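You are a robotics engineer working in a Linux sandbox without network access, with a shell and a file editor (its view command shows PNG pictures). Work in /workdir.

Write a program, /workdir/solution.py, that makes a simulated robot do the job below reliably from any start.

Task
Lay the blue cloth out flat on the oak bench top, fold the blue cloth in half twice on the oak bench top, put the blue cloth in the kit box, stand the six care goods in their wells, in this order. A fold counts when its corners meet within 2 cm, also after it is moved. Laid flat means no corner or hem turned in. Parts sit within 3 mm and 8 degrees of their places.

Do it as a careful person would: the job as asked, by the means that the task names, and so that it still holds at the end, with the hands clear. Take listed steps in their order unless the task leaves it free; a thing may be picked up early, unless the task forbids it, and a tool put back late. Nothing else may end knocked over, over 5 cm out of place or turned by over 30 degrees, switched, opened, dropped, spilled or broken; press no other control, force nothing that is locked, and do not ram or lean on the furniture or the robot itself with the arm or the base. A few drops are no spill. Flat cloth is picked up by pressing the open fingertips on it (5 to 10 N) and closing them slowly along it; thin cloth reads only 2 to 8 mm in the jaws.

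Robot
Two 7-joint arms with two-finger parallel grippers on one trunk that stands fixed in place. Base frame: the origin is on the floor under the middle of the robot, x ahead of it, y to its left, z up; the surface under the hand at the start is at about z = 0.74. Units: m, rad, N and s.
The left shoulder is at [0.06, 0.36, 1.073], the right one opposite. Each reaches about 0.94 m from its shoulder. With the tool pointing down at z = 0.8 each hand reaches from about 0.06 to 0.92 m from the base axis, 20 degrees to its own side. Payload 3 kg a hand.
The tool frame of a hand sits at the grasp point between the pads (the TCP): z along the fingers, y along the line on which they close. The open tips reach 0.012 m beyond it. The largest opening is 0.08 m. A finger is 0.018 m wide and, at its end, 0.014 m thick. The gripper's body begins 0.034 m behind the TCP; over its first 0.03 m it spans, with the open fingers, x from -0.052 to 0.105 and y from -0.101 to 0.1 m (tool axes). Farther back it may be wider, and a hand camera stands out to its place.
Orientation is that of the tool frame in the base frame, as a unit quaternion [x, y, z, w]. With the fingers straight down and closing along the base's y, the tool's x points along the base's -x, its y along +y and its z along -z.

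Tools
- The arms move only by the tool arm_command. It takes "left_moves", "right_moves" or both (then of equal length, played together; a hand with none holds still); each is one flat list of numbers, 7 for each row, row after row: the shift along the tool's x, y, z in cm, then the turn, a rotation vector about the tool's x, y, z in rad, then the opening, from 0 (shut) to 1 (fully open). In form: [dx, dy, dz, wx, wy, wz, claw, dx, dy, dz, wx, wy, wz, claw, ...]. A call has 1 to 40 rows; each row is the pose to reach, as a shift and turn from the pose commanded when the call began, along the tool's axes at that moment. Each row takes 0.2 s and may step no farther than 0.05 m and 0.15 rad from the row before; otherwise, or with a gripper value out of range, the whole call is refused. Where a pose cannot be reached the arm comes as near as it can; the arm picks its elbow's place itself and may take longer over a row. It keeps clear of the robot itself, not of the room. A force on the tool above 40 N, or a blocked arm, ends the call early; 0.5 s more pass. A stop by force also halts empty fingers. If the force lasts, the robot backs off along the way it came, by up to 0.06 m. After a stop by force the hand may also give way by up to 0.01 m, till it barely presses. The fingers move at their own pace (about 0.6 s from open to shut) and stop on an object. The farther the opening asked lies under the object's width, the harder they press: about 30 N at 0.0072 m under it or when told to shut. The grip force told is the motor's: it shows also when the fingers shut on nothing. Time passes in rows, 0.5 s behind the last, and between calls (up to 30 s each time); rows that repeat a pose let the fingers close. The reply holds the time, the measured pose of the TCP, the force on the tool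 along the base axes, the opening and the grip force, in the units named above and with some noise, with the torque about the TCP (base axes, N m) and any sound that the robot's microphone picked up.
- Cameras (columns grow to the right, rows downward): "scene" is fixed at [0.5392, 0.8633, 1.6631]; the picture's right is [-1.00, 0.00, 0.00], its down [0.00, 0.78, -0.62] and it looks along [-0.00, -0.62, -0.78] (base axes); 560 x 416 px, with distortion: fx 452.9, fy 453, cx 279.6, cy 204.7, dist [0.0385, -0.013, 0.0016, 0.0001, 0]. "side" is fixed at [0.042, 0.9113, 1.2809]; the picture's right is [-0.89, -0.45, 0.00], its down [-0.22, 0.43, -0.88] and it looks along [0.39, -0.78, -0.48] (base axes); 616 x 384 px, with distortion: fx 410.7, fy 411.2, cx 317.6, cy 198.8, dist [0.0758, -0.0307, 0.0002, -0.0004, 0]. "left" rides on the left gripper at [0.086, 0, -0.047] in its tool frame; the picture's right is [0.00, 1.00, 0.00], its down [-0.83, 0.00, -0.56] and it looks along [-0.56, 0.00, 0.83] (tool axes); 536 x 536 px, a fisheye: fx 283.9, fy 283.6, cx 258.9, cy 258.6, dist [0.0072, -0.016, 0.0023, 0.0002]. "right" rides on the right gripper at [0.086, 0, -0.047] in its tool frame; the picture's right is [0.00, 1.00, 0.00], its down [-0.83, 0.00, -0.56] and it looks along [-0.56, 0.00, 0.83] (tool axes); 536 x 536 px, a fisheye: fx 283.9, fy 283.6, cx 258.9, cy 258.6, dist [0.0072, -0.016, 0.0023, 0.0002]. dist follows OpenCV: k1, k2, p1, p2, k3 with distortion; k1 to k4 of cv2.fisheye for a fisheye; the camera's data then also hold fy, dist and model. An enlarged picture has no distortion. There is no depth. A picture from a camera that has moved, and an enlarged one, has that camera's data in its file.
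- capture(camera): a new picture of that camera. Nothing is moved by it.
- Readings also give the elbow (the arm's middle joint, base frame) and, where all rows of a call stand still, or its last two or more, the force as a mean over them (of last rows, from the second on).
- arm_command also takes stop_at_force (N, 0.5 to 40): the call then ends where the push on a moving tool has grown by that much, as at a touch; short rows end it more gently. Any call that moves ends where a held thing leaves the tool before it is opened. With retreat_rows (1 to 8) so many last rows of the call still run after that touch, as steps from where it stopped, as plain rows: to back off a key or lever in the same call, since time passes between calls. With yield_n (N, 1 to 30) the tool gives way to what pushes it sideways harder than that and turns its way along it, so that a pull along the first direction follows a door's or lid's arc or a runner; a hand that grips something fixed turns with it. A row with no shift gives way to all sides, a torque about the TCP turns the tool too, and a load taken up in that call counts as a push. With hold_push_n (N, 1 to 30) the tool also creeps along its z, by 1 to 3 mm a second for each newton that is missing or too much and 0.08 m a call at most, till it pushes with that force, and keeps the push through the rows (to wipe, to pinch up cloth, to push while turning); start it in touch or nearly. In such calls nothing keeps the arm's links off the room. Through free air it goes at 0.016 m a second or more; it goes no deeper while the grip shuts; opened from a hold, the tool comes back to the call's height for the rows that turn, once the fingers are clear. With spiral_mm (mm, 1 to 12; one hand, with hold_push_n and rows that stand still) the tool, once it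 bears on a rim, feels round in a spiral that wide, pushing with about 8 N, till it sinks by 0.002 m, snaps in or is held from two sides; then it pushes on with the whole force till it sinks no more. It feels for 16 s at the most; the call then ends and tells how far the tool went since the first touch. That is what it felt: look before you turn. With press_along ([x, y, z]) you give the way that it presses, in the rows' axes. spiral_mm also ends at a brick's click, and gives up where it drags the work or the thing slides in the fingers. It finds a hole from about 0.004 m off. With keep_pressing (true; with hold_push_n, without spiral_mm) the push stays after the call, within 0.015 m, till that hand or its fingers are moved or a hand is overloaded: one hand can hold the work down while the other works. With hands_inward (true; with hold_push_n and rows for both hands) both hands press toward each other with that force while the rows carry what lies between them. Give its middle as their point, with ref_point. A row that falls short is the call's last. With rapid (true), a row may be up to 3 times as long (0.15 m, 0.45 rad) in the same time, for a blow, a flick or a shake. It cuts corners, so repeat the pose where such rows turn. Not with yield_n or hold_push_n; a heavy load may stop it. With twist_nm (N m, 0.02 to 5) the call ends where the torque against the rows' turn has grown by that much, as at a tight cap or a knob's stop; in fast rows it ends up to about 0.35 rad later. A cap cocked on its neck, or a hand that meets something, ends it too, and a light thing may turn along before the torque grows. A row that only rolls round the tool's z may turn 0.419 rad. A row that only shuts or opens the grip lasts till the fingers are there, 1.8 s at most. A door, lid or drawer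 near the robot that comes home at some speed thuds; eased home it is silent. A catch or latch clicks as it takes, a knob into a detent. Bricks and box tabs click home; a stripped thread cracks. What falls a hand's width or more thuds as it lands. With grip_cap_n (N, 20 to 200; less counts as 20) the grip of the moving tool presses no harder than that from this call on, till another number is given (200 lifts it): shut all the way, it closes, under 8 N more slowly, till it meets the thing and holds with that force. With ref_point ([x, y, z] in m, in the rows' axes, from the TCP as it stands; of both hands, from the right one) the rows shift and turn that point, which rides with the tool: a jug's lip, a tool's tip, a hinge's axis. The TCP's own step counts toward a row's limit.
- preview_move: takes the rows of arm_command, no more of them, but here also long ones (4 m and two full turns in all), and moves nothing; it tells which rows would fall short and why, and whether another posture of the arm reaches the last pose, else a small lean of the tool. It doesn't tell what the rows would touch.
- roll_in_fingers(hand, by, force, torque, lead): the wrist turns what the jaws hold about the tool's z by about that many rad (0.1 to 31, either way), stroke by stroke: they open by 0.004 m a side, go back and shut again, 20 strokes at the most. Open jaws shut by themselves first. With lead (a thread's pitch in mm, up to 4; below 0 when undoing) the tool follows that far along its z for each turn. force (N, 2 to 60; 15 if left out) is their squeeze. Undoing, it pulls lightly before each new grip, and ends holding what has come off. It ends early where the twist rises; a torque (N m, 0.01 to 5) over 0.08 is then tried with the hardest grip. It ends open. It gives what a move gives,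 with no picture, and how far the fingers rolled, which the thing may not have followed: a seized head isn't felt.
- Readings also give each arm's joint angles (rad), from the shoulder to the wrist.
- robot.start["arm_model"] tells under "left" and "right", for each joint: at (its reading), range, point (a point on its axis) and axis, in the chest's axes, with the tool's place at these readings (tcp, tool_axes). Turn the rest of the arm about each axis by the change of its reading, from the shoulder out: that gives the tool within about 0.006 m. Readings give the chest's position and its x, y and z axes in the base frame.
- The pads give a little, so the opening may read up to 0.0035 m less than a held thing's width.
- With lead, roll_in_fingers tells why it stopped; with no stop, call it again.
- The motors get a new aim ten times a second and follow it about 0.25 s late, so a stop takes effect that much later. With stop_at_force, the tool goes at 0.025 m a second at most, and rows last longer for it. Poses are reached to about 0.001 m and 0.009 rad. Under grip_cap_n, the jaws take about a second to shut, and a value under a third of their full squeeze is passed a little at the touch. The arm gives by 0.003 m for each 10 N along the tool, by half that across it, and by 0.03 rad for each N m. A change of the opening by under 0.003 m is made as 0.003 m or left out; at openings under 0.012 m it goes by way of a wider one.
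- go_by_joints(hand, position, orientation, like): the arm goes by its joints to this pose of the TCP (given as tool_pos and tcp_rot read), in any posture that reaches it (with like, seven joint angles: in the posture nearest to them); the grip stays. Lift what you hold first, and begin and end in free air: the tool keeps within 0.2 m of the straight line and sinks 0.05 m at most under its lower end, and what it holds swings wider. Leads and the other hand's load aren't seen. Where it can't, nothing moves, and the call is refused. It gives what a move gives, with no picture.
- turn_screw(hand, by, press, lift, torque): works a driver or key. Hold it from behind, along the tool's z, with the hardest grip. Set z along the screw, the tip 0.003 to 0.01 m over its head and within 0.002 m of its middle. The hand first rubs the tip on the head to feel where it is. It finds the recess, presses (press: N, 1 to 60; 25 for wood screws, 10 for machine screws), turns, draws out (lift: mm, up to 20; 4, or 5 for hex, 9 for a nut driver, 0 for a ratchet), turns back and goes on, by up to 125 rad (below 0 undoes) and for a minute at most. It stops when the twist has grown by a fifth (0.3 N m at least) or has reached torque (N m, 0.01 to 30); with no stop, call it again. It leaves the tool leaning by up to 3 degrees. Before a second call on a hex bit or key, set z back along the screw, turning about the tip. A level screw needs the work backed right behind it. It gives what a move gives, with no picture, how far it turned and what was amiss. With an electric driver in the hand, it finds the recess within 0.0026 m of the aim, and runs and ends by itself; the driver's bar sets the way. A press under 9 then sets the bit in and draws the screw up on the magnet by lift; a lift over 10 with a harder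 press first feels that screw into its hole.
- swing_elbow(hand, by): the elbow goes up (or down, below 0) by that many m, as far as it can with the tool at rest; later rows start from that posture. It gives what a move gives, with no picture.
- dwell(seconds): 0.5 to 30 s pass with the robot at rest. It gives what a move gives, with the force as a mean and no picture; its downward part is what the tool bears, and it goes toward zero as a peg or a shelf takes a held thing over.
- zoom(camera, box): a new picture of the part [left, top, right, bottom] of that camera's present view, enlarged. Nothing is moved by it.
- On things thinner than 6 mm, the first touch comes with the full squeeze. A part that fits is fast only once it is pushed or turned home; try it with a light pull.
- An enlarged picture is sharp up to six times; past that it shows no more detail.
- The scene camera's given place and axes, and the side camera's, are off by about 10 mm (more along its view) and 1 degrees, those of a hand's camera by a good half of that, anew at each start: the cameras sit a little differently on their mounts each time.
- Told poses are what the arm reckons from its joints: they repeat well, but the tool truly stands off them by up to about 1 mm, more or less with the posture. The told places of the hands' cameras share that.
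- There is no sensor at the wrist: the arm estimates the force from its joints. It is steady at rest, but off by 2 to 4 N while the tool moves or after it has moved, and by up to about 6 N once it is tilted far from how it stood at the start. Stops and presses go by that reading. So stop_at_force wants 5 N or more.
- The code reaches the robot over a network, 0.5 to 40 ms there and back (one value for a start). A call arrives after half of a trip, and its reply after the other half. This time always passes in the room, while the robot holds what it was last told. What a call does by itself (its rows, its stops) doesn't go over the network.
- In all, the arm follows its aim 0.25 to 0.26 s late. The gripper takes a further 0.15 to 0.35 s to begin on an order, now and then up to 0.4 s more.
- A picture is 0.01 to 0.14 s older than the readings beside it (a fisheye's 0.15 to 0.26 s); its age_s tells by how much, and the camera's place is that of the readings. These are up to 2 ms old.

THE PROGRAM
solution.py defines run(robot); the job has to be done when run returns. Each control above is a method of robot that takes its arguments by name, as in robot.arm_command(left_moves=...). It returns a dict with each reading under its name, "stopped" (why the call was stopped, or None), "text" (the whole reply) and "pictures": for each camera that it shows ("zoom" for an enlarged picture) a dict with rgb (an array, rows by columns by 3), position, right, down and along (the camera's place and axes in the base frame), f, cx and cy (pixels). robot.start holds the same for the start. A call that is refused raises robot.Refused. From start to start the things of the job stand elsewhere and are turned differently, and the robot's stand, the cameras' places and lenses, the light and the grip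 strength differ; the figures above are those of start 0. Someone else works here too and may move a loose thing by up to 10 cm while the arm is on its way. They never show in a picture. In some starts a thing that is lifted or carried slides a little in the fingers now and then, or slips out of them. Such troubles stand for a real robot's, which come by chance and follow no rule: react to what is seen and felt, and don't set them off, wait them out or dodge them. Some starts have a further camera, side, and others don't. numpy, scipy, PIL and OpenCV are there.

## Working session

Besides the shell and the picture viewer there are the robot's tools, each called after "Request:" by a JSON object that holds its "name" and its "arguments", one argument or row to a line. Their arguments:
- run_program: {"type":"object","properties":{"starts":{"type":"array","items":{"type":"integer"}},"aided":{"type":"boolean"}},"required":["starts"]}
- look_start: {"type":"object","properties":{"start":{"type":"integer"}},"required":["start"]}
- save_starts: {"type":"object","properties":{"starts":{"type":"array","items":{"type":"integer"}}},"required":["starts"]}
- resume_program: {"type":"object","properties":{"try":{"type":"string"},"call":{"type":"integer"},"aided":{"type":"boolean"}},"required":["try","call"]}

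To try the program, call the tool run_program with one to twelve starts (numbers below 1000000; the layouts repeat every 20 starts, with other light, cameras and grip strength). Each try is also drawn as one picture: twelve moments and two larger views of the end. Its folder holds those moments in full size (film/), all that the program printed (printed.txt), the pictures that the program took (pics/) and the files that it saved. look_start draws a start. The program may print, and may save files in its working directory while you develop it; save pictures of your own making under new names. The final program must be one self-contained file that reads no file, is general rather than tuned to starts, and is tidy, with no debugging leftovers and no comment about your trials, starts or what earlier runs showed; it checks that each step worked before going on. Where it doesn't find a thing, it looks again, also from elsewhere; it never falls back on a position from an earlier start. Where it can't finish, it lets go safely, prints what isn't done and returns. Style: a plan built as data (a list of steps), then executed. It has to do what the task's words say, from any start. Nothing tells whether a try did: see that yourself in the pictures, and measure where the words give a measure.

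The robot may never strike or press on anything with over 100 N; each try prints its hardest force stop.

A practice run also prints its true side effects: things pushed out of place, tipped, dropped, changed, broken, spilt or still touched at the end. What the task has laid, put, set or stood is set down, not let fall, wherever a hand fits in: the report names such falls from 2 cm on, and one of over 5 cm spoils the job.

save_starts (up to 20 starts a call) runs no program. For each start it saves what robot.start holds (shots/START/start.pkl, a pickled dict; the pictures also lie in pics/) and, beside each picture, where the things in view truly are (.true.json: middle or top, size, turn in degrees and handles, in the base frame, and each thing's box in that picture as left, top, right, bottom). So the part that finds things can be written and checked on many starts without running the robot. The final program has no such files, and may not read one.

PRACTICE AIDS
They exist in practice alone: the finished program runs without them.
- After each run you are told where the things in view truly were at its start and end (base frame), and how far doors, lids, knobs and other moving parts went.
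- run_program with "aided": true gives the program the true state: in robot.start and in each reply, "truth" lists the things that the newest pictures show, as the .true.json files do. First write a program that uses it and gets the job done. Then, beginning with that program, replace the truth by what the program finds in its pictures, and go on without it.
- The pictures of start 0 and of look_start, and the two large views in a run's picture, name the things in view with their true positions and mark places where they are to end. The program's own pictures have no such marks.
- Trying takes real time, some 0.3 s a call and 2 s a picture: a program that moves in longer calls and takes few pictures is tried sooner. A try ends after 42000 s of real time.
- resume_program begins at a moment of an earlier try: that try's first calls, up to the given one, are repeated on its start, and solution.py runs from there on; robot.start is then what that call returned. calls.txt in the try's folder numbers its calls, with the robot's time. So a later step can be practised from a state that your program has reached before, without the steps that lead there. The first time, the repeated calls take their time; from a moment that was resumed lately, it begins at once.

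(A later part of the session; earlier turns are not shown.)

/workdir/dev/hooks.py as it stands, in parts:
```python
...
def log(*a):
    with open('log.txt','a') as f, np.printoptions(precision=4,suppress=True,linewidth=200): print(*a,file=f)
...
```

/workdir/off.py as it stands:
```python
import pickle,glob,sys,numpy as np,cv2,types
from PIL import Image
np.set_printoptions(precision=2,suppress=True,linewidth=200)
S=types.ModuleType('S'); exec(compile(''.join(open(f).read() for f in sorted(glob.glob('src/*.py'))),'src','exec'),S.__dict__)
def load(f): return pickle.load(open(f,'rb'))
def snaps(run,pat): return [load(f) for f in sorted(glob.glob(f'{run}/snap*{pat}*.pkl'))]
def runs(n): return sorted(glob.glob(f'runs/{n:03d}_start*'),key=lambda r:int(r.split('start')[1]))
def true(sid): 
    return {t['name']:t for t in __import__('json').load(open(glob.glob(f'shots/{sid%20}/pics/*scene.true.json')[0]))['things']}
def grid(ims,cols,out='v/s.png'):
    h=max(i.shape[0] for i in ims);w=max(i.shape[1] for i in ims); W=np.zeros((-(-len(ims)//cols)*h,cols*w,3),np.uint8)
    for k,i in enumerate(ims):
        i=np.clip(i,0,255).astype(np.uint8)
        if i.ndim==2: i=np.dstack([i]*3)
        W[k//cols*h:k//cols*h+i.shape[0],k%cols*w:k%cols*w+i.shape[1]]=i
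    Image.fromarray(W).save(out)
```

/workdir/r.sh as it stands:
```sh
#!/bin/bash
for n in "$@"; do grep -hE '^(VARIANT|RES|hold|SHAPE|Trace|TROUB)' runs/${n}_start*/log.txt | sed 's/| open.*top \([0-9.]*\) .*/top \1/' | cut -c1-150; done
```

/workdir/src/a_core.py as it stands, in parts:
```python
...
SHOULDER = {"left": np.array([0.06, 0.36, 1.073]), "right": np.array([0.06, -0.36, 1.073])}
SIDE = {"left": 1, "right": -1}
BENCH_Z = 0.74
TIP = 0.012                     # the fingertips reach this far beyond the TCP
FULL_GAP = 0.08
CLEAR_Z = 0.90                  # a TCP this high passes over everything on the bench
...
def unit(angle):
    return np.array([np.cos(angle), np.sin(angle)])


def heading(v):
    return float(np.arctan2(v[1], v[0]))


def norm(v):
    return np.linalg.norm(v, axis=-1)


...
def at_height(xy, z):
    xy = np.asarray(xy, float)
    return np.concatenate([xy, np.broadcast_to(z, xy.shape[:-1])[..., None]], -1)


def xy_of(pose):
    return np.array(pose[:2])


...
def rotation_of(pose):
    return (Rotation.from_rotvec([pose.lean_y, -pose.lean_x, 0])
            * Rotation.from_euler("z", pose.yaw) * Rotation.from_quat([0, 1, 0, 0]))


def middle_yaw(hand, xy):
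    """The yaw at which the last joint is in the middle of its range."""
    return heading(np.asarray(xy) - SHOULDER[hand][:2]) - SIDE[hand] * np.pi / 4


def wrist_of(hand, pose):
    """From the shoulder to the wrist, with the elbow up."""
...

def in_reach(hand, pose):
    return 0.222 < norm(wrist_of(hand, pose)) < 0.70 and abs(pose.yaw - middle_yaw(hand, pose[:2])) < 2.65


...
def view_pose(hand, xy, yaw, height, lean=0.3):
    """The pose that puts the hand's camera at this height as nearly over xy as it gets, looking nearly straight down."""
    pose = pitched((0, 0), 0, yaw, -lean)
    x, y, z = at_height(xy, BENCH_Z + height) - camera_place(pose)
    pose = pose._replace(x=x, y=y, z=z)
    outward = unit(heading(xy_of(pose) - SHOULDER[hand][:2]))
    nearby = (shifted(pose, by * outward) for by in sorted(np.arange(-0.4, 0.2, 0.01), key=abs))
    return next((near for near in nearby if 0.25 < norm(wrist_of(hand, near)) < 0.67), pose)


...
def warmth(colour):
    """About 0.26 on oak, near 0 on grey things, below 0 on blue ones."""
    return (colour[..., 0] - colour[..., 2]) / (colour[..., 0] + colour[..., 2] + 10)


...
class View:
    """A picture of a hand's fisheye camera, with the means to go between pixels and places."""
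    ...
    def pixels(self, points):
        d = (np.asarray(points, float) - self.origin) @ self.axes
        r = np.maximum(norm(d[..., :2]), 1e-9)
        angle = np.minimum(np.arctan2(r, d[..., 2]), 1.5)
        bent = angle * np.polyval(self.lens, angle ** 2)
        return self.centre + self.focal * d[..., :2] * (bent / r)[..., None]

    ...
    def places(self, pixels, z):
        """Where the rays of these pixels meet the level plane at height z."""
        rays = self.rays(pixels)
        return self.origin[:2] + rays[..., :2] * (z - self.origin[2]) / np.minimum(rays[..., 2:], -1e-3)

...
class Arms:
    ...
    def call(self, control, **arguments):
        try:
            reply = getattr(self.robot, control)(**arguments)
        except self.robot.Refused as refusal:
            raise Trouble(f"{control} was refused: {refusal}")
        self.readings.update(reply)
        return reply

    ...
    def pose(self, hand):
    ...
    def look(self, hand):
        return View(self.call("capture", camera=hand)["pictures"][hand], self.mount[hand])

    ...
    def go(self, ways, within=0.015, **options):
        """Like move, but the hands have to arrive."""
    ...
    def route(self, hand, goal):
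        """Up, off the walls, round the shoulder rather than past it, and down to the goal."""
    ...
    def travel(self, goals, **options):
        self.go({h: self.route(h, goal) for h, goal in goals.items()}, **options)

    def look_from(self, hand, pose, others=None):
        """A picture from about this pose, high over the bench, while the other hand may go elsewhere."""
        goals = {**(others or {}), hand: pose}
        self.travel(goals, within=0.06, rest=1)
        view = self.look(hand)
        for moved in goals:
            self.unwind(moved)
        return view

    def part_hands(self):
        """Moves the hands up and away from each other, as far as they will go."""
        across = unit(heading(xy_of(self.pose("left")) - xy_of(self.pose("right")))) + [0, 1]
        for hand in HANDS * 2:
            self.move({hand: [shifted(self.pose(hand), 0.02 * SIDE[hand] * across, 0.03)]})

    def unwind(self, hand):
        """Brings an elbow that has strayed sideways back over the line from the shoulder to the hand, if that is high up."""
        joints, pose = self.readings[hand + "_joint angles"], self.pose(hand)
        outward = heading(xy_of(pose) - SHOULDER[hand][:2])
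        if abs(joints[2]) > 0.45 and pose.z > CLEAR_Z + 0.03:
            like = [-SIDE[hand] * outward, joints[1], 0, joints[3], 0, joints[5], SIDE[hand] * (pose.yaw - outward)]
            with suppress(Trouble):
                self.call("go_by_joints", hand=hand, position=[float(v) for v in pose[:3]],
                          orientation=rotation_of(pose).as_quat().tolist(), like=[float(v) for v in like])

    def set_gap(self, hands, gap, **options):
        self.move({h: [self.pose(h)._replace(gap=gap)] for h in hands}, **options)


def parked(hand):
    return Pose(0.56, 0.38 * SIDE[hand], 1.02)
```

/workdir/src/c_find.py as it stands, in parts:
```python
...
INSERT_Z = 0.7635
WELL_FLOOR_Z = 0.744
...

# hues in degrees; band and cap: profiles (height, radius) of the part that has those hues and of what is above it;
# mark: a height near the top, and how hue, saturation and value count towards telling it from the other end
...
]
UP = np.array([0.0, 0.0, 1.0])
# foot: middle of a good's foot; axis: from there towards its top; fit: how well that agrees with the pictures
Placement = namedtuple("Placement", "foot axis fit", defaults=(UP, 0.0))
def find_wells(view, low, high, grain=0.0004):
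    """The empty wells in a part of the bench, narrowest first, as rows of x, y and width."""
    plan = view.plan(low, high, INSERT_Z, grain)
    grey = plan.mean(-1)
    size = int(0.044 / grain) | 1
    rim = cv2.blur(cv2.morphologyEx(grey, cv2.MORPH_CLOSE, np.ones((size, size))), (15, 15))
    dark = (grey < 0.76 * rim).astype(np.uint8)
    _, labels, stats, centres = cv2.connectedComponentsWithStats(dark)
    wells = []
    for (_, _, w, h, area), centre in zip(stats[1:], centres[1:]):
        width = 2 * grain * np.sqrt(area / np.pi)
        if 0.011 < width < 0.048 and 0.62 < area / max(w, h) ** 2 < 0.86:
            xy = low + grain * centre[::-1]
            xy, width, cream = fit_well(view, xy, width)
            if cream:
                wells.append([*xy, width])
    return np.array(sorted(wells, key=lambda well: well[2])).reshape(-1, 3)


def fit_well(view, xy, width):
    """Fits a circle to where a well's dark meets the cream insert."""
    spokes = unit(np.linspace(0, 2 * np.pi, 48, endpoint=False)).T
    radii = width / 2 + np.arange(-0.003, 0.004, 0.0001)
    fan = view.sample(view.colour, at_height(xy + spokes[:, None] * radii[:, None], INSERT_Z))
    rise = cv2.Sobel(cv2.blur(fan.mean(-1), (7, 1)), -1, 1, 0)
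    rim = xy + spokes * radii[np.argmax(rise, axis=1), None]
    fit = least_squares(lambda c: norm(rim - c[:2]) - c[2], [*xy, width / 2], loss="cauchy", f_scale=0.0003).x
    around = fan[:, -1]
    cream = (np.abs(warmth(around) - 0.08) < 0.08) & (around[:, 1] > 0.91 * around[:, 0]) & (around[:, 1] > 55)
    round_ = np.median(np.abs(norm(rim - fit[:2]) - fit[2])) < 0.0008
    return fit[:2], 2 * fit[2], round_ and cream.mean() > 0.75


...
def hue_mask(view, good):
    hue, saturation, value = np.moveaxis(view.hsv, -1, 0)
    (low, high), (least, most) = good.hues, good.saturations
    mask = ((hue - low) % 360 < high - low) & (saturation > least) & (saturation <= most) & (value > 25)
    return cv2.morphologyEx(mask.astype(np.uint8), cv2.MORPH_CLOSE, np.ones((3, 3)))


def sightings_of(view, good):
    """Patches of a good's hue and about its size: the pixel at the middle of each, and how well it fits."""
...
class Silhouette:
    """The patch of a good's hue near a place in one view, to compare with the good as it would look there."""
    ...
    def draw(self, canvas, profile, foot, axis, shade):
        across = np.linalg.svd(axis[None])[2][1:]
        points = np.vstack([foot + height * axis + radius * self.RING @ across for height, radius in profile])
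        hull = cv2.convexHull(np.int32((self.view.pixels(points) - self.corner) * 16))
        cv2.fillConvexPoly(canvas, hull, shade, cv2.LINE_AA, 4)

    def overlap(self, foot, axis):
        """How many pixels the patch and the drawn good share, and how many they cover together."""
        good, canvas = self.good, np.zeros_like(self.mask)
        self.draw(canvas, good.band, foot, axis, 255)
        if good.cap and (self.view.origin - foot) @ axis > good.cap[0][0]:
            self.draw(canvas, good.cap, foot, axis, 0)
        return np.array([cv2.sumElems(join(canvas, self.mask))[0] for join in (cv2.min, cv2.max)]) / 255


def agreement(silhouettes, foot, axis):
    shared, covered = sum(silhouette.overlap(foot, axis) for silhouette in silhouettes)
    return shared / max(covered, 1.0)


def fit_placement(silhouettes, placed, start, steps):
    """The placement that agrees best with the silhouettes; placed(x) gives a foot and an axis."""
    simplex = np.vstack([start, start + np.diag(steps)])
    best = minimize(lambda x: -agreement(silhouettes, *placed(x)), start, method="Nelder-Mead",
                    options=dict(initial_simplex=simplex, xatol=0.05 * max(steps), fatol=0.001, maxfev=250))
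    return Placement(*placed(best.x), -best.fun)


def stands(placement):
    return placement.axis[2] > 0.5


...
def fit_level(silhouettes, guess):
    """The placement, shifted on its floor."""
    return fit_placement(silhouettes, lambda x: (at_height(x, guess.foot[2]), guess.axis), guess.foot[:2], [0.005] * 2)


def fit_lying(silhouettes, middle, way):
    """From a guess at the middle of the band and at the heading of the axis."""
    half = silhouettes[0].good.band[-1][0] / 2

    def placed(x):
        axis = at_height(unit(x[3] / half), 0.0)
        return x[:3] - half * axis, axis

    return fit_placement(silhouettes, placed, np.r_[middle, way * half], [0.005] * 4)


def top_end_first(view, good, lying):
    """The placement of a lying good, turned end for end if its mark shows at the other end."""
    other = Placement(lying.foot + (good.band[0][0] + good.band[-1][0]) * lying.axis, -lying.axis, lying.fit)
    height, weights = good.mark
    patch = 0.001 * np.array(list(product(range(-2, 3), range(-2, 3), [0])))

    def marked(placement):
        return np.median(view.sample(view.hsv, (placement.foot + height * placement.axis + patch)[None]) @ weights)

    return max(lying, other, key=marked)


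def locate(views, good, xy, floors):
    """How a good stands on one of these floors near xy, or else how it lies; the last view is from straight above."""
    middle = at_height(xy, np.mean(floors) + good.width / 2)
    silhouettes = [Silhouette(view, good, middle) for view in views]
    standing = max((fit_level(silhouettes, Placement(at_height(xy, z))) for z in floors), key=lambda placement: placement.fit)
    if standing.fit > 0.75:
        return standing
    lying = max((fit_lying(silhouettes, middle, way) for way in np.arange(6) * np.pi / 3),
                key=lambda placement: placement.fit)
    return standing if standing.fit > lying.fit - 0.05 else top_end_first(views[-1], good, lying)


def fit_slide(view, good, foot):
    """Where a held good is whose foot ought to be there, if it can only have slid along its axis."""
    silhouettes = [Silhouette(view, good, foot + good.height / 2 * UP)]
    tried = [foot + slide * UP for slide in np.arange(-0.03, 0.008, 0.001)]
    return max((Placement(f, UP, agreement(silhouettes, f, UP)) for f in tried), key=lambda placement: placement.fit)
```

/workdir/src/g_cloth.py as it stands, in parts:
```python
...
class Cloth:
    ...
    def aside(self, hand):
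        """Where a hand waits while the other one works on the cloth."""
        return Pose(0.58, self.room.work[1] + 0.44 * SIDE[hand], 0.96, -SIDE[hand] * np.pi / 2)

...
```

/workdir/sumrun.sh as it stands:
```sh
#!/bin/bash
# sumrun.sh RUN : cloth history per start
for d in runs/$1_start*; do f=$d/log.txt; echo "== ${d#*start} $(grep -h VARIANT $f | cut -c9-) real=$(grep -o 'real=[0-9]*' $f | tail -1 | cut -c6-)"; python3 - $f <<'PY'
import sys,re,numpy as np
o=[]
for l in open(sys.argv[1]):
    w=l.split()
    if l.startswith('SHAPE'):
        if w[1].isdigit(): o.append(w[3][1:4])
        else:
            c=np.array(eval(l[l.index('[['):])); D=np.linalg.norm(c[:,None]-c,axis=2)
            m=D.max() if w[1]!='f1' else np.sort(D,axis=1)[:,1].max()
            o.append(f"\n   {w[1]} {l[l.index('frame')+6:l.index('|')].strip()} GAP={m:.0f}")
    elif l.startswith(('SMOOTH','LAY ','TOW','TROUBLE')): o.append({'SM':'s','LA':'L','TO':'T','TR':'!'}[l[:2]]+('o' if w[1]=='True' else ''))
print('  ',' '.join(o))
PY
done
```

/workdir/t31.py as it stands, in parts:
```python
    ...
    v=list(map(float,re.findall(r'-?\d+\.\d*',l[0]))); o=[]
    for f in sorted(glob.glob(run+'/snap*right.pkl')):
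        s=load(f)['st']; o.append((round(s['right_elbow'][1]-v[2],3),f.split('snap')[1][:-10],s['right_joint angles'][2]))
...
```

```bash
cd /workdir && python3 - <<'E'
import glob,re,pickle,numpy as np
for f in sorted(glob.glob('runs/03[0-9]*/log.txt')):
    L=open(f).read().split('\n'); step=''
    for i,l in enumerate(L):
        if l.startswith('STEP'): step=l[5:40]
        if 'left the tool' in l and 'STOP' in l and 'cloth' not in step[:18]:
            col=step.split()[2]; p=np.array(eval(re.findall(r'R=(\[[^\]]*\])',l)[-1]))
            for x in L[i:]:
                if ' snap' in x:
                    d=pickle.load(open(glob.glob(f[:-7]+'snap%03d*'%int(x.split(' snap')[1].split()[0]))[0],'rb')); t=[t for t in d['truth'] if t['name'].startswith(col)]
                    if t: print(f[5:16],step[:20],'z',p[2],'moved',np.round((t[0]['centre'][:2]-p[:2])*1000),t[0]['centre'][2],t[0]['tilt'], '| n rows',l.split()[1],l.split('STOP')[1][:18]); break
E
ls runs/037_start33 | grep -v snap; cat runs/037_start33/printed.txt | head
```

```text
037_start20 stand the purple pea z 0.8587 moved [ 0. -2.] 0.765 0 | n rows n=5  stopped in row 4 
037_start22 stand the red dustin z 0.7961 moved [148.  95.] 0.747 89 | n rows n=2  stopped in row 2 
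037_start33 stand the pink polis z 0.8597 moved [5. 0.] 0.761 0 | n rows n=5  stopped in row 4 
037_start33 stand the pink polis z 0.8773 moved [-5. 11.] 0.761 0 | n rows n=5  stopped in row 5 
037_start33 stand the teal wash  z 0.8999 moved [-1. -0.] 0.775 0 | n rows n=4  stopped in row 4 
037_start36 stand the pink polis z 0.8997 moved [65. 25.] 0.783 90 | n rows n=2  stopped in row 2 
037_start36 stand the yellow wax z 0.859 moved [-0. -0.] 0.768 0 | n rows n=5  stopped in row 4 
037_start37 stand the purple pea z 0.865 moved [ 12. -23.] 0.748 90 | n rows n=5  stopped in row 4 
039_start48 get the yellow wax s z 0.9007 moved [-45.  41.] 0.767 56 | n rows n=17  stopped in row 10
039_start48 get the teal wash bo z 0.9002 moved [-34. 106.] 0.755 90 | n rows n=13  stopped in row 4 
039_start48 stand the teal wash  z 0.8853 moved [ -9. -52.] 0.756 90 | n rows n=5  stopped in row 5 
039_start53 get the purple pearl z 0.8999 moved [-76. 135.] 0.748 90 | n rows n=11  stopped in row 5 
calls.txt
film
film.png
log.txt
pics
printed.txt
solution.py
could not fold the cloth in half: the halves do not lie on each other
could not fold the cloth in half again: the quarters do not lie on each other
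could not put the cloth in the kit box: the cloth has not stayed folded
could not stand the pink polish jar in its well: stopped on the way: stopped in row 4 (right hand): the held thing left the tool; the commanded pose is now the measured one
could not stand the pink polish jar in its well: stopped on the way: stopped in row 5 (right hand): the held thing left the tool; the commanded pose is now the measured one
could not stand the teal wash bottle in its well: stopped on the way: stopped in row 4 (right hand): the held thing left the tool; the commanded pose is now the measured one
not done: fold the cloth in half; fold the cloth in half again; put the cloth in the kit box
```

```bash
cd /workdir && ./sumrun.sh 039 | cut -c1-170; ./r.sh 046 047 048 | cut -c1-120
```

```text
== 48 pair=1,force=20 real=5288
   .29 T .24 L .36 L .67 L .80 s .87 s .96 s .86 L .95 L .95 L .95 s .87 s .95 s .89 Lo .78 L .94 s .86 s .93 s .90 s .87 L .96 s .84 s .91 s .95 s .96 Lo .89 s
== 49 pair=1,force=9 real=2316
   .30 L .36 L .85 s .81 s .96 
   f1 [146 289] miss 5 GAP=6 
   f2 [144 146] miss 5 GAP=13 
   box [149 150] miss 7 GAP=11
== 50 pair=1,force=9 real=5554
   .28 L .40 L .80 L .77 L .97 s .97 s .98 
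   f1 [144 291] miss 7 GAP=8 
   f2 [145 158] miss 13 GAP=33 .26 L ! .25 T .27 L .23 L .24 L .39 L .41 L
== 51 pair=1,force=20 real=393
   
== 52 pair=1,force=20 real=356
   
== 53 pair=0,force=20 real=4584
   .28 T .23 L .79 L .82 s .98 s .99 
   f1 [147 290] miss 6 GAP=6 
   f2 [150 151] miss 10 GAP=18 
   box [153 161] miss 16 GAP=23 .28 T .37 L .83 L .92 s .96 s .98 
   f1 [145 290] miss 3 GAP=5 
   f2 [150 151] miss 7 GAP=23 .26 L .41 L .59 L .87 s .82 s .94 s
== 54 pair=0,force=20 real=3148
   .3 L .65 L .62 L .78 L .83 L .84 s .81 s .88 L .88 s .94 s .97 
   f1 [145 291] miss 5 GAP=5 
   f2 [147 150] miss 9 GAP=18 
   box [150 150] miss 6 GAP=13
== 55 topple=1 real=4395
   
== 56 pair=1,force=9 real=4889
   .28 L .67 L .91 s .96 s .98 
   f1 [146 291] miss 5 GAP=8 
   f2 [155 158] miss 14 GAP=26 .27 L .24 T .26 L .31 L .49 L .87 s .86 s .93 s .96 s .94 L ! .89 s .93 s .96 
   f1 [145 302] miss 22 GAP=30 
   f2 [144 159] miss 14 GAP=29 
   box [145 163] miss 12 GAP=29
== 57 pair=0,force=20 real=5042
   .26 T .29 L .43 L ! .45 L .62 L .77 L .68 L .78 L .78 L .77 L .78 L .81 s .59 T .46 T .40 L .51 L .59 L .58 L
== 58 pair=1,force=20 real=3986
   .28 T .26 L .61 L .68 L .88 s .91 s .98 
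   f1 [144 290] miss 5 GAP=12 
   f2 [149 165] miss 12 GAP=31 .27 L .33 L .61 L .91 s .96 s .95 
   f1 [144 290] miss 8 GAP=7 
   f2 [149 164] miss 23 GAP=61 
   box [161 162] miss 24 GAP=46
== 59 topple=2 real=2649
   
VARIANT deep=0.042,gap=0.05,lean=0.03,off=0.04
SHAPE f1 area 0.501 frame [145 290] miss 5 top 0.754
hold 0.0031
hold 0.0029
RES mid [[-8, -33], [-7, -34], [-160, -22], [-154, -34]] [1, 5, 99, 76]
RES laid [[-1, -31], [0, -33], [-20, -19], [-31, -36]] [1, 5, 58, 32]
SHAPE f2 area 0.249 frame [144 167] miss 28 top 0.77
RES f2 [[-2, -2], [29, -10], [1, 0]] gap 32 top 0.77
VARIANT deep=0.042,gap=0.05,lean=0.03,narrow=0.018,up=0.008
SHAPE f1 area 0.501 frame [145 290] miss 5 top 0.754
hold 0.0105
hold 0.0104
RES mid [[-7, -70], [-6, -71], [-195, -50], [-289, -54]] [1, 5, 67, 10]
RES laid [[0, -72], [3, -71], [-65, -62], [-177, -90]] [1, 5, 24, 1]
SHAPE f2 area 0.313 frame [162 213] miss 67 top 0.778
RES f2 [[-4, 1], [1, -4], [-183, 20]] gap 185 top 0.778
VARIANT reps=2
SHAPE f1 area 0.501 frame [145 290] miss 5 top 0.754
hold 0.0031
SHAPE f2 area 0.258 frame [147 148] miss 9 top 0.759
RES f2 [[-12, 11], [-2, 2], [0, -1]] gap 16 top 0.759
hold {'left': 0.0044}
SHAPE f2 area 0.256 frame [145 146] miss 3 top 0.759
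RES after [[-3, 3], [-3, 0], [-13, 5]] gap 13 top 0.759
hold {'left': 0.0032}
SHAPE f2 area 0.254 frame [146 147] miss 6 top 0.756
RES after [[-5, 1], [1, 6], [6, -2]] gap 11 top 0.756
```

```bash
cd /workdir && python3 - <<'E'
import glob,re,numpy as np
R={'f1':[],'f2':[],'box':[]}
for f in sorted(glob.glob('runs/0*/log.txt')):
    for l in open(f):
        w=l.split()
        if l.startswith('SHAPE') and w[1] in R and 'miss' in l and '[[' in l:
            c=np.array(eval(l[l.index('[['):])); D=np.linalg.norm(c[:,None]-c,axis=2); m=D.max() if w[1]!='f1' else np.sort(D,axis=1)[:,1].max()
            a,b=map(int,re.findall(r'frame \[ *(\d+) +(\d+)',l)[0]); R[w[1]].append((b,a,int(re.findall(r'miss (\d+)',l)[0]),float(w[3]),int(m)))
for k in('f2','box'): print(k,' | '.join('%d %d m%d a%.3f G%d'%r for r in sorted(set(R[k])) if r[0]<158))
print(' | '.join('%d %d m%d G%d'%(r[0],r[1],r[2],r[4]) for r in sorted(set(R['f1']),key=lambda r:r[-1])))
E
```

```text
f2 145 144 m6 a0.248 G13 | 146 131 m6 a0.224 G69 | 146 144 m5 a0.253 G13 | 146 145 m3 a0.256 G13 | 147 146 m6 a0.254 G11 | 148 146 m6 a0.256 G16 | 148 147 m5 a0.260 G19 | 148 147 m9 a0.258 G16 | 148 147 m9 a0.260 G17 | 149 146 m7 a0.257 G18 | 149 146 m9 a0.255 G51 | 149 148 m8 a0.260 G19 | 149 148 m9 a0.257 G32 | 150 146 m5 a0.262 G31 | 150 147 m9 a0.260 G18 | 150 148 m7 a0.263 G58 | 150 148 m8 a0.264 G13 | 151 146 m11 a0.248 G14 | 151 150 m7 a0.261 G22 | 151 150 m10 a0.265 G18 | 152 146 m10 a0.260 G24 | 152 149 m19 a0.256 G23 | 154 145 m13 a0.252 G23 | 154 148 m11 a0.264 G24 | 155 141 m18 a0.248 G23 | 155 146 m13 a0.262 G37 | 157 153 m33 a0.248 G47
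box 147 146 m10 a0.250 G11 | 150 149 m7 a0.264 G11 | 150 150 m6 a0.268 G13 | 151 149 m6 a0.268 G14
290 143 m13 G1 | 291 144 m13 G2 | 290 145 m12 G2 | 286 144 m11 G3 | 292 143 m12 G4 | 289 145 m5 G5 | 288 145 m12 G5 | 291 145 m5 G5 | 290 145 m3 G5 | 289 146 m5 G5 | 290 145 m5 G5 | 288 144 m3 G6 | 290 147 m6 G6 | 289 145 m5 G6 | 290 144 m8 G7 | 291 144 m7 G7 | 291 146 m5 G7 | 292 145 m6 G7 | 293 144 m9 G8 | 290 146 m5 G8 | 291 144 m8 G8 | 292 144 m8 G8 | 292 144 m9 G8 | 290 144 m5 G12 | 297 152 m14 G29 | 302 145 m22 G30 | 304 156 m20 G40 | 296 169 m34 G71 | 278 162 m44 G97
```

```bash
cd /workdir && grep -H "^SHAPE f2.*frame \[14[0-9] 1\(4[0-9]\|5[01]\)\]" runs/0*/log.txt | sed 's/runs.//; s/.log.txt:SHAPE f2 area//; s/| open [0-9.]* top//' | cut -c1-175; cat t27.py
```

```text
011_start5 0.243 frame [144 148] miss 11  0.793 [ 9 11 38 39  8 30]
013_start2 0.263 frame [148 150] miss 7  0.771 [58  5 34 44 53 38] [[36, 11], [-22, 6], [-17, 5], [5, -21]]
016_start2 0.26 frame [148 149] miss 8  0.755 [16 19 13  1 13 16] [[5, 2], [-11, 6], [0, -10], [5, 3]]
019_start2 0.255 frame [146 149] miss 9  0.769 [12 43 51 10 52  7] [[16, 2], [4, 6], [-31, -19], [10, 11]]
020_start2 0.262 frame [146 150] miss 5  0.759 [10 31 26  3 26 13] [[1, 6], [-9, 8], [6, -20], [4, 6]]
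029_start2 0.256 frame [146 148] miss 6  0.759 [ 3 16 15  2 16  5] [[-1, 4], [-4, 3], [5, -11], [1, 4]]
030_start2 0.26 frame [147 148] miss 5  0.761 [ 4 17 19  2 17  6] [[0, 4], [-4, 2], [5, -13], [1, 6]]
031_start2 0.257 frame [148 149] miss 9  0.763 [13 32 23  3 25 17] [[1, 7], [-13, 7], [8, -18], [4, 5]]
037_start20 0.248 frame [144 145] miss 6  0.763 [ 6  4 13 15  6 10] [[0, 4], [-1, 0], [-1, 4], [4, -9]]
037_start22 0.264 frame [148 150] miss 8  0.759 [ 1 11 14  4 11  3] [[0, 2], [-1, 2], [6, -7], [-4, 2]]
039_start49 0.253 frame [144 146] miss 5  0.758 [12 17 12 11  5 19] [[-2, -3], [-1, -1], [-4, -3], [6, 6]]
039_start54 0.26 frame [147 150] miss 9  0.757 [ 1 15 19  6 15  7] [[-2, 2], [-2, 2], [9, -9], [-4, 4]]
041_start54 0.257 frame [146 149] miss 7  0.76 [ 5 15 19  8 13  7] [[1, 3], [-4, 2], [6, -10], [-4, 5]]
042_start54 0.26 frame [147 148] miss 9  0.76 [ 3 17 16  6 14  7] [[-2, 2], [-4, 4], [7, -9], [-3, 2]]
045_start54 0.248 frame [146 151] miss 11  0.778 [17 15 10  3 11 15] [[0, 0], [-2, -7], [1, 7], [2, -1]]
048_start54 0.258 frame [147 148] miss 9  0.759 [ 2 16 18  7 13  6] [[-1, 2], [-3, 4], [8, -8], [-4, 4]]
048_start54 0.256 frame [145 146] miss 3  0.759 [ 3  7 11 11  7 13] [[-2, -2], [-2, -5], [1, -2], [3, 8]]
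048_start54 0.254 frame [146 147] miss 6  0.756 [ 6  5 12 10  7  8] [[5, 1], [-1, -1], [0, -6], [-3, 5]]
from off import *
# t27.py cols px run/start:n,n : crops round the cloth
cols=int(sys.argv[1]); N=int(sys.argv[2]); ims=[]
for a in sys.argv[3:]:
    r,_,ns=a.partition(':'); run=f'runs/{r.replace("/","_start")}'
    for n in ns.split(','):
        f=glob.glob(run+f'/snap{int(n):03d}*.pkl')[0]; d=load(f); pic=d['pic']; p=np.ascontiguousarray(pic['rgb'])
        q=p.astype(int); m=S.largest_blob((q[...,2]>q[...,0]+35)&(q[...,1]>q[...,0]+18)); ys,xs=np.nonzero(m); cx,cy=(xs.min()+xs.max())/2,(ys.min()+ys.max())/2; h=max(np.ptp(xs),np.ptp(ys))*.65+8
        k=N/2/h; M=np.array([[k,0,N/2-k*cx],[0,k,N/2-k*cy]]); p=cv2.warpAffine(p,M,(N,N),flags=cv2.INTER_CUBIC)
        if d['cloth'] and d['mount'] is not None:
            for u in S.View(pic,d['mount']).pixels(np.array(d['cloth']['own_corners'])): cv2.circle(p,tuple(np.int32(M@np.r_[u,1]).tolist()),3,(255,0,0),-1)
        cv2.putText(p,f'{r}:{n}',(4,14),0,.5,(255,255,0),1); ims.append(p)
grid(ims,cols)
```

```bash
cd /workdir && for f in runs/0[123]*/log.txt; do grep -v "^#" $f | grep -B6 "^SHAPE box" | grep "^hold\|^SHAPE box\|^SHAPE f2" | sed 's/| open.*top [0-9.]* \(\[[^]]*\]\).*/\1/; s/SHAPE//; s/area [0-9.]* frame//' | tr '\n' ' ' | sed "s|^|${f:5:11} |" | grep box; done | cut -c1-260; sed -n '/put the cloth/,/SHAPE box/p' runs/039_start53/log.txt | head -16 | cut -c1-200
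```

```text
011_start16  f2  [155 158] miss 14 [22 22 23 24  7 44]  box  [155 158] miss 14 [122  28  16 140 130  24] 
011_start2/  f2  [147 204] miss 61 [152 104  12  94  96 106]  box  [147 204] miss 61 [ 19 113  76  61  97  65] 
011_start4/  f2  [150 152] miss 14 [10 24 37 34 16 29]  box  [150 152] miss 14 [ 3 44 46 16 41 16] 
011_start5/  f2  [144 148] miss 11 [ 9 11 38 39  8 30]  box  [144 148] miss 11 [89 91 24 33 11 83] 
014_start2/  f2  [200 208] miss 60 [ 99 156  28 145 171 143]  box [ 41 156  18 139 156 142] 
015_start2/  f2  [148 154] miss 11 [19 24  8  3  8 22]  box [18 19 22 25  6 38] 
016_start2/  f2  [148 149] miss 8 [16 19 13  1 13 16]  box [14 15 12  5 14 17] 
017_start2/  f2  [149 160] miss 15 [21 41 14  7 21 29]  box [19 29  4 12 11 29] 
019_start2/  f2  [146 149] miss 9 [12 43 51 10 52  7]  box [10 30 36  6 36  7] 
020_start2/  f2  [146 150] miss 5 [10 31 26  3 26 13]  box [ 8 20 13  2 14 10] 
021_start2/  f2  [154 159] miss 19 [35 32  9  4  8 30]  box [35 32  6  2  7 35] 
022_start2/  f2  [146 155] miss 13 [ 5 36 20 13 34 17]  box [ 6 35  6 28 32 32] 
023_start2/  f2  [145 154] miss 13 [20 15 23  2 24 20]  box [17 19 11 13 16 25] 
029_start2/  f2  [146 148] miss 6 [ 3 16 15  2 16  5]  box [3 9 8 1 8 3] 
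030_start2/  f2  [147 148] miss 5 [ 4 17 19  2 17  6]  box [4 9 8 1 7 4] 
031_start2/  f2  [148 149] miss 9 [13 32 23  3 25 17]  box [14 27 10  7 17 19] 
037_start20 hold {'left': 0.0028} hold {'left': 0.0028}  f2  [144 145] miss 6 [ 6  4 13 15  6 10] hold {'right': 0.003}  box  [146 147] miss 10 [10 12  9  9  5  4] 
037_start22 hold {'left': 0.0024} hold {'left': 0.0024}  f2  [148 150] miss 8 [ 1 11 14  4 11  3] hold {'right': 0.0028}  box  [149 151] miss 6 [ 2 12 15  4 12  4] 
037_start23 hold {'left': 0.0024}  f2  [153 157] miss 33 [45 38 23  7 17 47] hold {'right': 0.0018}  box  [152 163] miss 23 [37 34 30 15 16 45] 
037_start24 hold {'left': 0.0024}  f2  [150 159] miss 11 [13 27  3 32 35 25] hold {'right': 0.0019}  box  [153 166] miss 20 [12 27 13 19 32 17] 
037_start25 hold {'left': 0.0027} hold {'left': 0.0027}  f2  [146 152] miss 10 [ 6 25 19  2 18  6] hold {'right': 0.0031}  box  [147 159] miss 14 [ 9 25 18  3 17  8] 
037_start27 hold {'left': 0.0026}  f2  [149 158] miss 16 [ 5 26 32  5 30  6] hold {'right': 0.0019}  box  [151 161] miss 17 [ 3 24 19 14 26 12] 
037_start33 hold {'left': 0.0021}  f2  [158 158] miss 17 [ 6 35 14 28 41 22] hold {'right': 0.0021}  box  [163 166] miss 22 [ 5 40  9 36 44 31] 
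037_start36 hold {'left': 0.0028}  f2  [149 152] miss 19 [ 6 23 19  6 17  7] hold {'right': 0.0023}  box  [147 159] miss 16 [ 6 21 18  5 15  5] 
037_start37 hold {'left': 0.0024}  f2  [156 164] miss 23 [38 55 18  6 16 38] hold {'right': 0.0019}  box  [158 173] miss 27 [41 53 12  5 11 42] 
039_start49 hold {'left': 0.003, 'right': 0.003} hold {'left': 0.003, 'right': 0.003}  f2  [144 146] miss 5 [12 17 12 11  5 19] hold {'right': 0.0022}  box  [149 150] miss 7 [12 16  9 10  4 17] 
039_start53 hold {'left': 0.0018} hold {'left': 0.0018}  f2  [150 151] miss 10 [ 9  3 17 14 11 18] hold {'right': 0.0018}  box  [153 161] miss 16 [22  1 16 10 22 17] 
039_start54 hold {'left': 0.0031} hold {'left': 0.0031}  f2  [147 150] miss 9 [ 1 15 19  6 15  7] hold {'right': 0.0031}  box  [150 150] miss 6 [ 1  7 14  7  7  8] 
039_start56 hold {'left': 0.0022, 'right': 0.0028}  f2  [144 159] miss 14 [15 29 20 16 29  9] hold {'right': 0.0036}  box  [145 163] miss 12 [15 29 18 12 23 11] 
039_start58 hold {'left': 0.0027, 'right': 0.0029}  f2  [149 164] miss 23 [ 8 54  5 56 61 49] hold {'right': 0.0029}  box  [161 162] miss 24 [ 5 45 15 33 45 32] 
STEP put the cloth in the kit box call 130
#131  n=6  real=1242 clk=252.7 R=[0.7029, -0.2969, 0.9294, 1.5708, -0.0014, -0.3024] F=[0.0, 1.9, -1.3] o=0.08 g=0.0
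#132 snap32 right see_put-cloth-box ([[0.776, 0.126, 0.742], [0.768, 0.13, 0.741], [0.765, 0.128, 0.741], [0.772, 0.112, 0.741]], 0.26, 0.764)
#133  n=19  real=1255 clk=257.9 L=[0.5822, 0.5207, 0.9584, -1.5779, 0.0071, -0.0043] F=[0.4, -0.2, 0.1] o=0.0798 g=0.0 R=[0.711, -0.0118, 0.7764, 0.004, 0.004, 0.002] F=[0.3, 0.8, -0.9] o=0.0345 g=0.0
#134  n=2  real=1259 clk=258.8 R=[0.7099, -0.0124, 0.7602, 0.012, 0.002, 0.0] F=[-1.1, -0.1, 0.2] o=0.0345 g=0.1
#135  n=18 {'hold_push_n': 6} real=1300 clk=262.9 R=[0.7117, 0.0039, 0.7542, 0.004, -0.006, 0.006] F=[0.7, 0.0, 5.8] o=0.0018 g=14.8
#136  n=1  real=1306 clk=263.7 R=[0.7097, 0.0046, 0.7808, 0.006, -0.008, 0.006] F=[-0.2, 0.9, 0.1] o=0.0018 g=15.4
hold {'right': 0.0018}
#137  n=17  real=1336 clk=267.6 R=[0.7039, -0.2813, 0.7642, -0.002, 0.006, -0.006] F=[-0.4, 2.1, 1.4] o=0.0018 g=14.8
#138  n=1  real=1343 clk=268.7 R=[0.7042, -0.2821, 0.7642, -0.002, 0.006, -0.006] F=[-0.3, 1.2, 1.0] o=0.0239 g=0.0
#139  n=5  real=1348 clk=270.2 R=[0.7042, -0.2823, 0.8541, -0.002, 0.006, -0.006] F=[0.5, 1.3, -1.1] o=0.0239 g=0.0
#140  n=17  real=1355 clk=274.1 R=[0.7045, -0.2955, 0.9299, 1.5708, -0.0071, -0.3024] F=[0.0, 0.8, -1.2] o=0.08 g=0.0
#141 snap33 right see_put-cloth-box ([[0.774, -0.152, 0.745], [0.758, -0.136, 0.746], [0.757, -0.137, 0.745], [0.764, -0.152, 0.745]], 0.28, 0.767)
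#142  n=8  real=1362 clk=276.7 L=[0.5802, 0.5201, 0.9599, -1.568, -0.0014, 0.0014] F=[0.1, 0.0, -0.2] o=0.0798 g=0.0 R=[0.7028, -0.1439, 1.0405, 1.5693, 0.0054, -0.445] F=[0.0, 0.7, -0.7] o=0.08 g=0.0
#143 snap34 right see_put-cloth-box ([[0.774, -0.152, 0.745], [0.758, -0.136, 0.746], [0.757, -0.137, 0.745], [0.764, -0.152, 0.745]], 0.28, 0.767)
SHAPE box area 0.279 frame [153 161] miss 16 | open 0.28 top 0.767 [22  1 16 10 22 17] [[11, -8], [-5, 8], [-6, 7], [1, -8]]
```

```bash
cd /workdir && rm -rf src_old && cp -r src src_old && python3 - <<'E'
import re
def sub(f,a,b):
    s=open(f).read(); assert s.count(a)==1,(f,s.count(a),a[:60]); open(f,'w').write(s.replace(a,b))
A='src/a_core.py'
sub(A,'''def in_reach(hand, pose):
    return 0.222 < norm(wrist_of(hand, pose)) < 0.70 and abs(pose.yaw - middle_yaw(hand, pose[:2])) < 2.65
''','''def posture(hand, pose):
    """The joint angles for a pose, with the elbow over the line from the shoulder to the hand; rough if it leans aside."""
    def angle(a, b, opposite):
        return np.arccos(np.clip((a * a + b * b - opposite ** 2) / (2 * a * b), -1, 1))

    wrist, outward = wrist_of(hand, pose), heading(xy_of(pose) - SHOULDER[hand][:2])
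    shoulder = np.arctan2(wrist[:2] @ unit(outward), wrist[2]) - angle(UPPER_ARM, norm(wrist), FOREARM) - ELBOW_KINKS[0]
    elbow = np.pi - angle(UPPER_ARM, FOREARM, norm(wrist)) + sum(ELBOW_KINKS)
    return [-SIDE[hand] * outward, shoulder, 0, elbow, 0, np.pi - shoulder - elbow - unit(outward) @ pose[4:6],
            SIDE[hand] * (pose.yaw - outward)]


def in_reach(hand, pose):
    return (0.222 < norm(wrist_of(hand, pose)) < 0.70 and abs(pose.yaw - middle_yaw(hand, pose[:2])) < 2.65
            and posture(hand, pose)[5] > -0.55)
''')
sub(A,'''BENCH_Z = 0.74
''','''UPPER_ARM, FOREARM = 0.3266, 0.3928
ELBOW_KINKS = (0.2554, 0.2116)  # how far these two stand off the arm's line when the joints read 0
BENCH_Z = 0.74
''')
sub(A,'np.arange(-0.4, 0.2, 0.01)','np.arange(-0.7, 0.3, 0.01)')
s=open(A).read(); i=s.index('    def look_from(self'); j=s.index('    def part_hands')
s=s[:i]+'''    def reach(self, goal, **options):
        """Takes the right hand there. Beside the wall it turns first, by its joints: turning on the way swings the elbow out."""
        start, inside = self.route("right", goal)[:2]
        turn = goal.yaw - middle_yaw("right", goal[:2]) - inside.yaw + middle_yaw("right", inside[:2])
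        if self.has_strayed("right") or abs(turn) > 0.6 and self.walls[1] > SHOULDER["right"][1] - 0.3:
            inside = inside._replace(z=max(inside.z, CLEAR_Z + 0.04))
            self.go({"right": [start, inside]}, **options)
            self.by_joints("right", inside._replace(yaw=inside.yaw + turn))
        self.travel({"right": goal}, **options)

    def has_strayed(self, hand):
        """Whether the elbow is off to one side."""
        return abs(self.readings[hand + "_joint angles"][2]) > 0.45

    def by_joints(self, hand, pose):
        with suppress(Trouble):
            self.call("go_by_joints", hand=hand, position=[float(v) for v in pose[:3]],
                      orientation=rotation_of(pose).as_quat().tolist(), like=[float(v) for v in posture(hand, pose)])

    def look_from(self, hand, poses):
        """A picture of this hand's camera, once the hands are at about these poses, high over the bench."""
        self.travel(poses, within=0.06, rest=1)
        view = self.look(hand)
        for moved in filter(self.has_strayed, poses):
            self.by_joints(moved, self.pose(moved))
        return view

    def park_left(self):
        if norm(np.subtract(self.pose("left"), parked("left"))[:4]) > 0.05:
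            self.travel({"left": parked("left")}, within=0.06)

'''+s[j:]
i=s.index('    def unwind(self'); j=s.index('    def set_gap')
s=s[:i]+s[j:]; open(A,'w').write(s)

C='src/c_find.py'
s=open(C).read(); i=s.index('# hues in degrees'); j=s.index('UP = np.array')
s=s[:i]+'''# colours: ranges of hue (degrees) and saturation; band and cap: profiles (height, radius) of the part that has
# those colours and of what is above it; mark: a height near the top, and how hue, saturation and value count
# towards telling that end from the other
Good = namedtuple("Good", "name width height colours band cap mark")
PALE, DEEP, DARK = (0, -1, 0), (0, 1, 0), (0, 0, -1)
GOODS = [
    Good("pink polish jar", 0.038, 0.042, ((325, 370, 0.22, 0.62),),
         ((0.002, 0.019), (0.0425, 0.019)), (), (0.036, DEEP)),
    Good("green silk reel", 0.025, 0.046, ((95, 147, 0.28, 1),),
         ((0.004, 0.0116), (0.045, 0.0116)), ((0.045, 0.013), (0.046, 0.013)), (0.046, PALE)),
    Good("purple pearl vial", 0.016, 0.050, ((262, 325, 0.25, 1), (245, 262, 0.33, 1)),
         ((0.001, 0.0072), (0.044, 0.0072)), ((0.044, 0.0083), (0.050, 0.0083)), (0.047, PALE)),
    Good("yellow wax stick", 0.020, 0.056, ((38, 58, 0.64, 1), (47, 66, 0.5, 1)),
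         ((0.002, 0.0093), (0.048, 0.0093)), ((0.048, 0.0105), (0.056, 0.0105)), (0.053, PALE)),
    Good("red dusting brush", 0.014, 0.057, ((-6, 20, 0.58, 1), (-20, 5, 0.45, 1)),
         ((0.002, 0.0057), (0.038, 0.0057)), ((0.038, 0.007), (0.057, 0.007)), (0.051, DARK)),
    Good("teal wash bottle", 0.031, 0.070, ((149, 200, 0.28, 1),),
         ((0.003, 0.0147), (0.049, 0.0147), (0.058, 0.0095)), ((0.058, 0.0095), (0.070, 0.0095)), (0.065, PALE)),
]
'''+s[j:]; open(C,'w').write(s)
sub(C,'grey < 0.76 * rim','grey < 0.8 * rim')
sub(C,"(np.abs(warmth(around) - 0.08) < 0.08) & (around[:, 1] > 0.91 * around[:, 0]) & (around[:, 1] > 55)","(np.abs(warmth(around) - 0.095) < 0.105) & (around[:, 1] > 0.865 * around[:, 0]) & (around[:, 1] > 70)")
sub(C,'''    (low, high), (least, most) = good.hues, good.saturations
    mask = ((hue - low) % 360 < high - low) & (saturation > least) & (saturation <= most) & (value > 25)
''','''    mask = (value > 25) & np.any([((hue - low) % 360 < high - low) & (saturation > least) & (saturation <= most)
                                  for low, high, least, most in good.colours], axis=0)
''')
sub(C,'''        self.draw(canvas, good.band, foot, axis, 255)
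''','''        sunk = INSERT_Z - WELL_FLOOR_Z if foot[2] == WELL_FLOOR_Z else 0.0
        self.draw(canvas, [(max(height, sunk), radius) for height, radius in good.band], foot, axis, 255)
''')
sub(C,'return placement.axis[2] > 0.5','return placement.axis[2] > 0.9')
s=open(C).read(); i=s.index('def fit_lying'); j=s.index('def top_end_first')
s=s[:i]+'''def fit_lying(silhouettes, middle, *angles):
    """From a guess at the middle of the band, at the heading of the axis and, if it may lean, at its slope."""
    half = silhouettes[0].good.band[-1][0] / 2

    def placed(x):
        way, slope = np.r_[x[3:] / half, 0.0][:2]
        axis = at_height(unit(way) * np.cos(slope), np.sin(slope))
        return x[:3] - half * axis, axis

    start = np.r_[middle, np.multiply(angles, half)]
    return fit_placement(silhouettes, placed, start, [0.005] * len(start))


def best_of(placements):
    return max(placements, key=lambda placement: placement.fit)


'''+s[j:]
i=s.index('def locate')
s=s[:i]+'''def locate(views, good, xy, floors):
    """How a good stands on one of these floors near xy, or else how it lies or leans; the last view is from above."""
    middle = at_height(xy, np.mean(floors) + good.width / 2)
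    silhouettes = [Silhouette(view, good, middle) for view in views]
    standing = best_of(fit_level(silhouettes, Placement(at_height(xy, z))) for z in floors)
    if standing.fit > 0.75:
        return standing
    ways = np.arange(6) * np.pi / 3
    lying = best_of(fit_lying(silhouettes, middle, way) for way in ways)
    if len(floors) > 1:
        leaning = best_of(fit_lying(silhouettes, middle + 0.01 * UP, way, 0.6) for way in ways)
        if leaning.fit > max(lying.fit, standing.fit) + 0.08:
            lying = leaning
    if standing.fit > lying.fit - 0.05:
        return standing
    return lying if stands(lying) else top_end_first(views[-1], good, lying)


def fit_slide(view, good, foot):
    """Where a held good is whose foot ought to be there, if it can only have slid along its axis."""
    silhouettes = [Silhouette(view, good, foot + good.height / 2 * UP)]
    tried = [foot + slide * UP for slide in np.arange(-0.03, 0.008, 0.001)]
    return best_of(Placement(f, UP, agreement(silhouettes, f, UP)) for f in tried)
'''
open(C,'w').write(s)
E
cat > t34.py <<'E'
from off import *
import types
O=types.ModuleType('O'); exec(compile(''.join(open(f).read() for f in sorted(glob.glob('src_old/*.py'))),'src','exec'),O.__dict__)
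# sightings old vs new: true hits / false patches per good
from collections import Counter
C=Counter(); ex=[]
fs=[f for r in runs(37)+runs(39) for f in sorted(glob.glob(r+'/snap*right.pkl')) if any(k in f for k in('well','bench','way','top'))][::3]
for f in fs:
    d=load(f); T={t['name']:t for t in d['truth'] or []}
    if d['mount'] is None: continue
    v=S.View(d['pic'],d['mount'])
    for gi in(2,3,4):
        for tag,M in(('old',O),('new',S)):
            g=M.GOODS[gi]; t=T.get(g.name); hit=0
            for px,fit in M.sightings_of(v,g):
                if t and S.norm(v.pixels(t['centre'])-px)<0.035*284/S.norm(v.origin-t['centre']): hit=1
                else:
                    xy=v.places(px,.76)
                    if .2<xy[0]<.95 and -.8<xy[1]<.3:
                        C[g.name[:6],tag,'false',fit>.3]+=1
                        if tag=='new': ex.append((g.name[:3],round(fit,2),f,px))
            C[g.name[:6],tag,'hit']+=hit
for k in sorted(C,key=str): print(k,C[k])
print(len(fs)); ex.sort(key=lambda e:-e[1]); ims=[]
for n,fit,f,px in ex[:40]:
    p=cv2.resize(cv2.getRectSubPix(np.ascontiguousarray(load(f)['pic']['rgb']),(70,70),tuple(map(float,px))),(140,140)); cv2.putText(p,f'{n} {fit}',(2,12),0,.45,(255,255,0),1); ims.append(p)
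grid(ims,10)
E
python3 t34.py
```

```text
('purple', 'new', 'false', np.False_) 1
('purple', 'new', 'false', np.True_) 6
('purple', 'new', 'hit') 491
('purple', 'old', 'false', np.True_) 6
('purple', 'old', 'hit') 463
('red du', 'new', 'false', np.False_) 40
('red du', 'new', 'false', np.True_) 56
('red du', 'new', 'hit') 388
('red du', 'old', 'false', np.False_) 2
('red du', 'old', 'false', np.True_) 1
('red du', 'old', 'hit') 386
('yellow', 'new', 'false', np.False_) 2
('yellow', 'new', 'false', np.True_) 1
('yellow', 'new', 'hit') 512
('yellow', 'old', 'false', np.False_) 2
('yellow', 'old', 'false', np.True_) 1
('yellow', 'old', 'hit') 494
779
```

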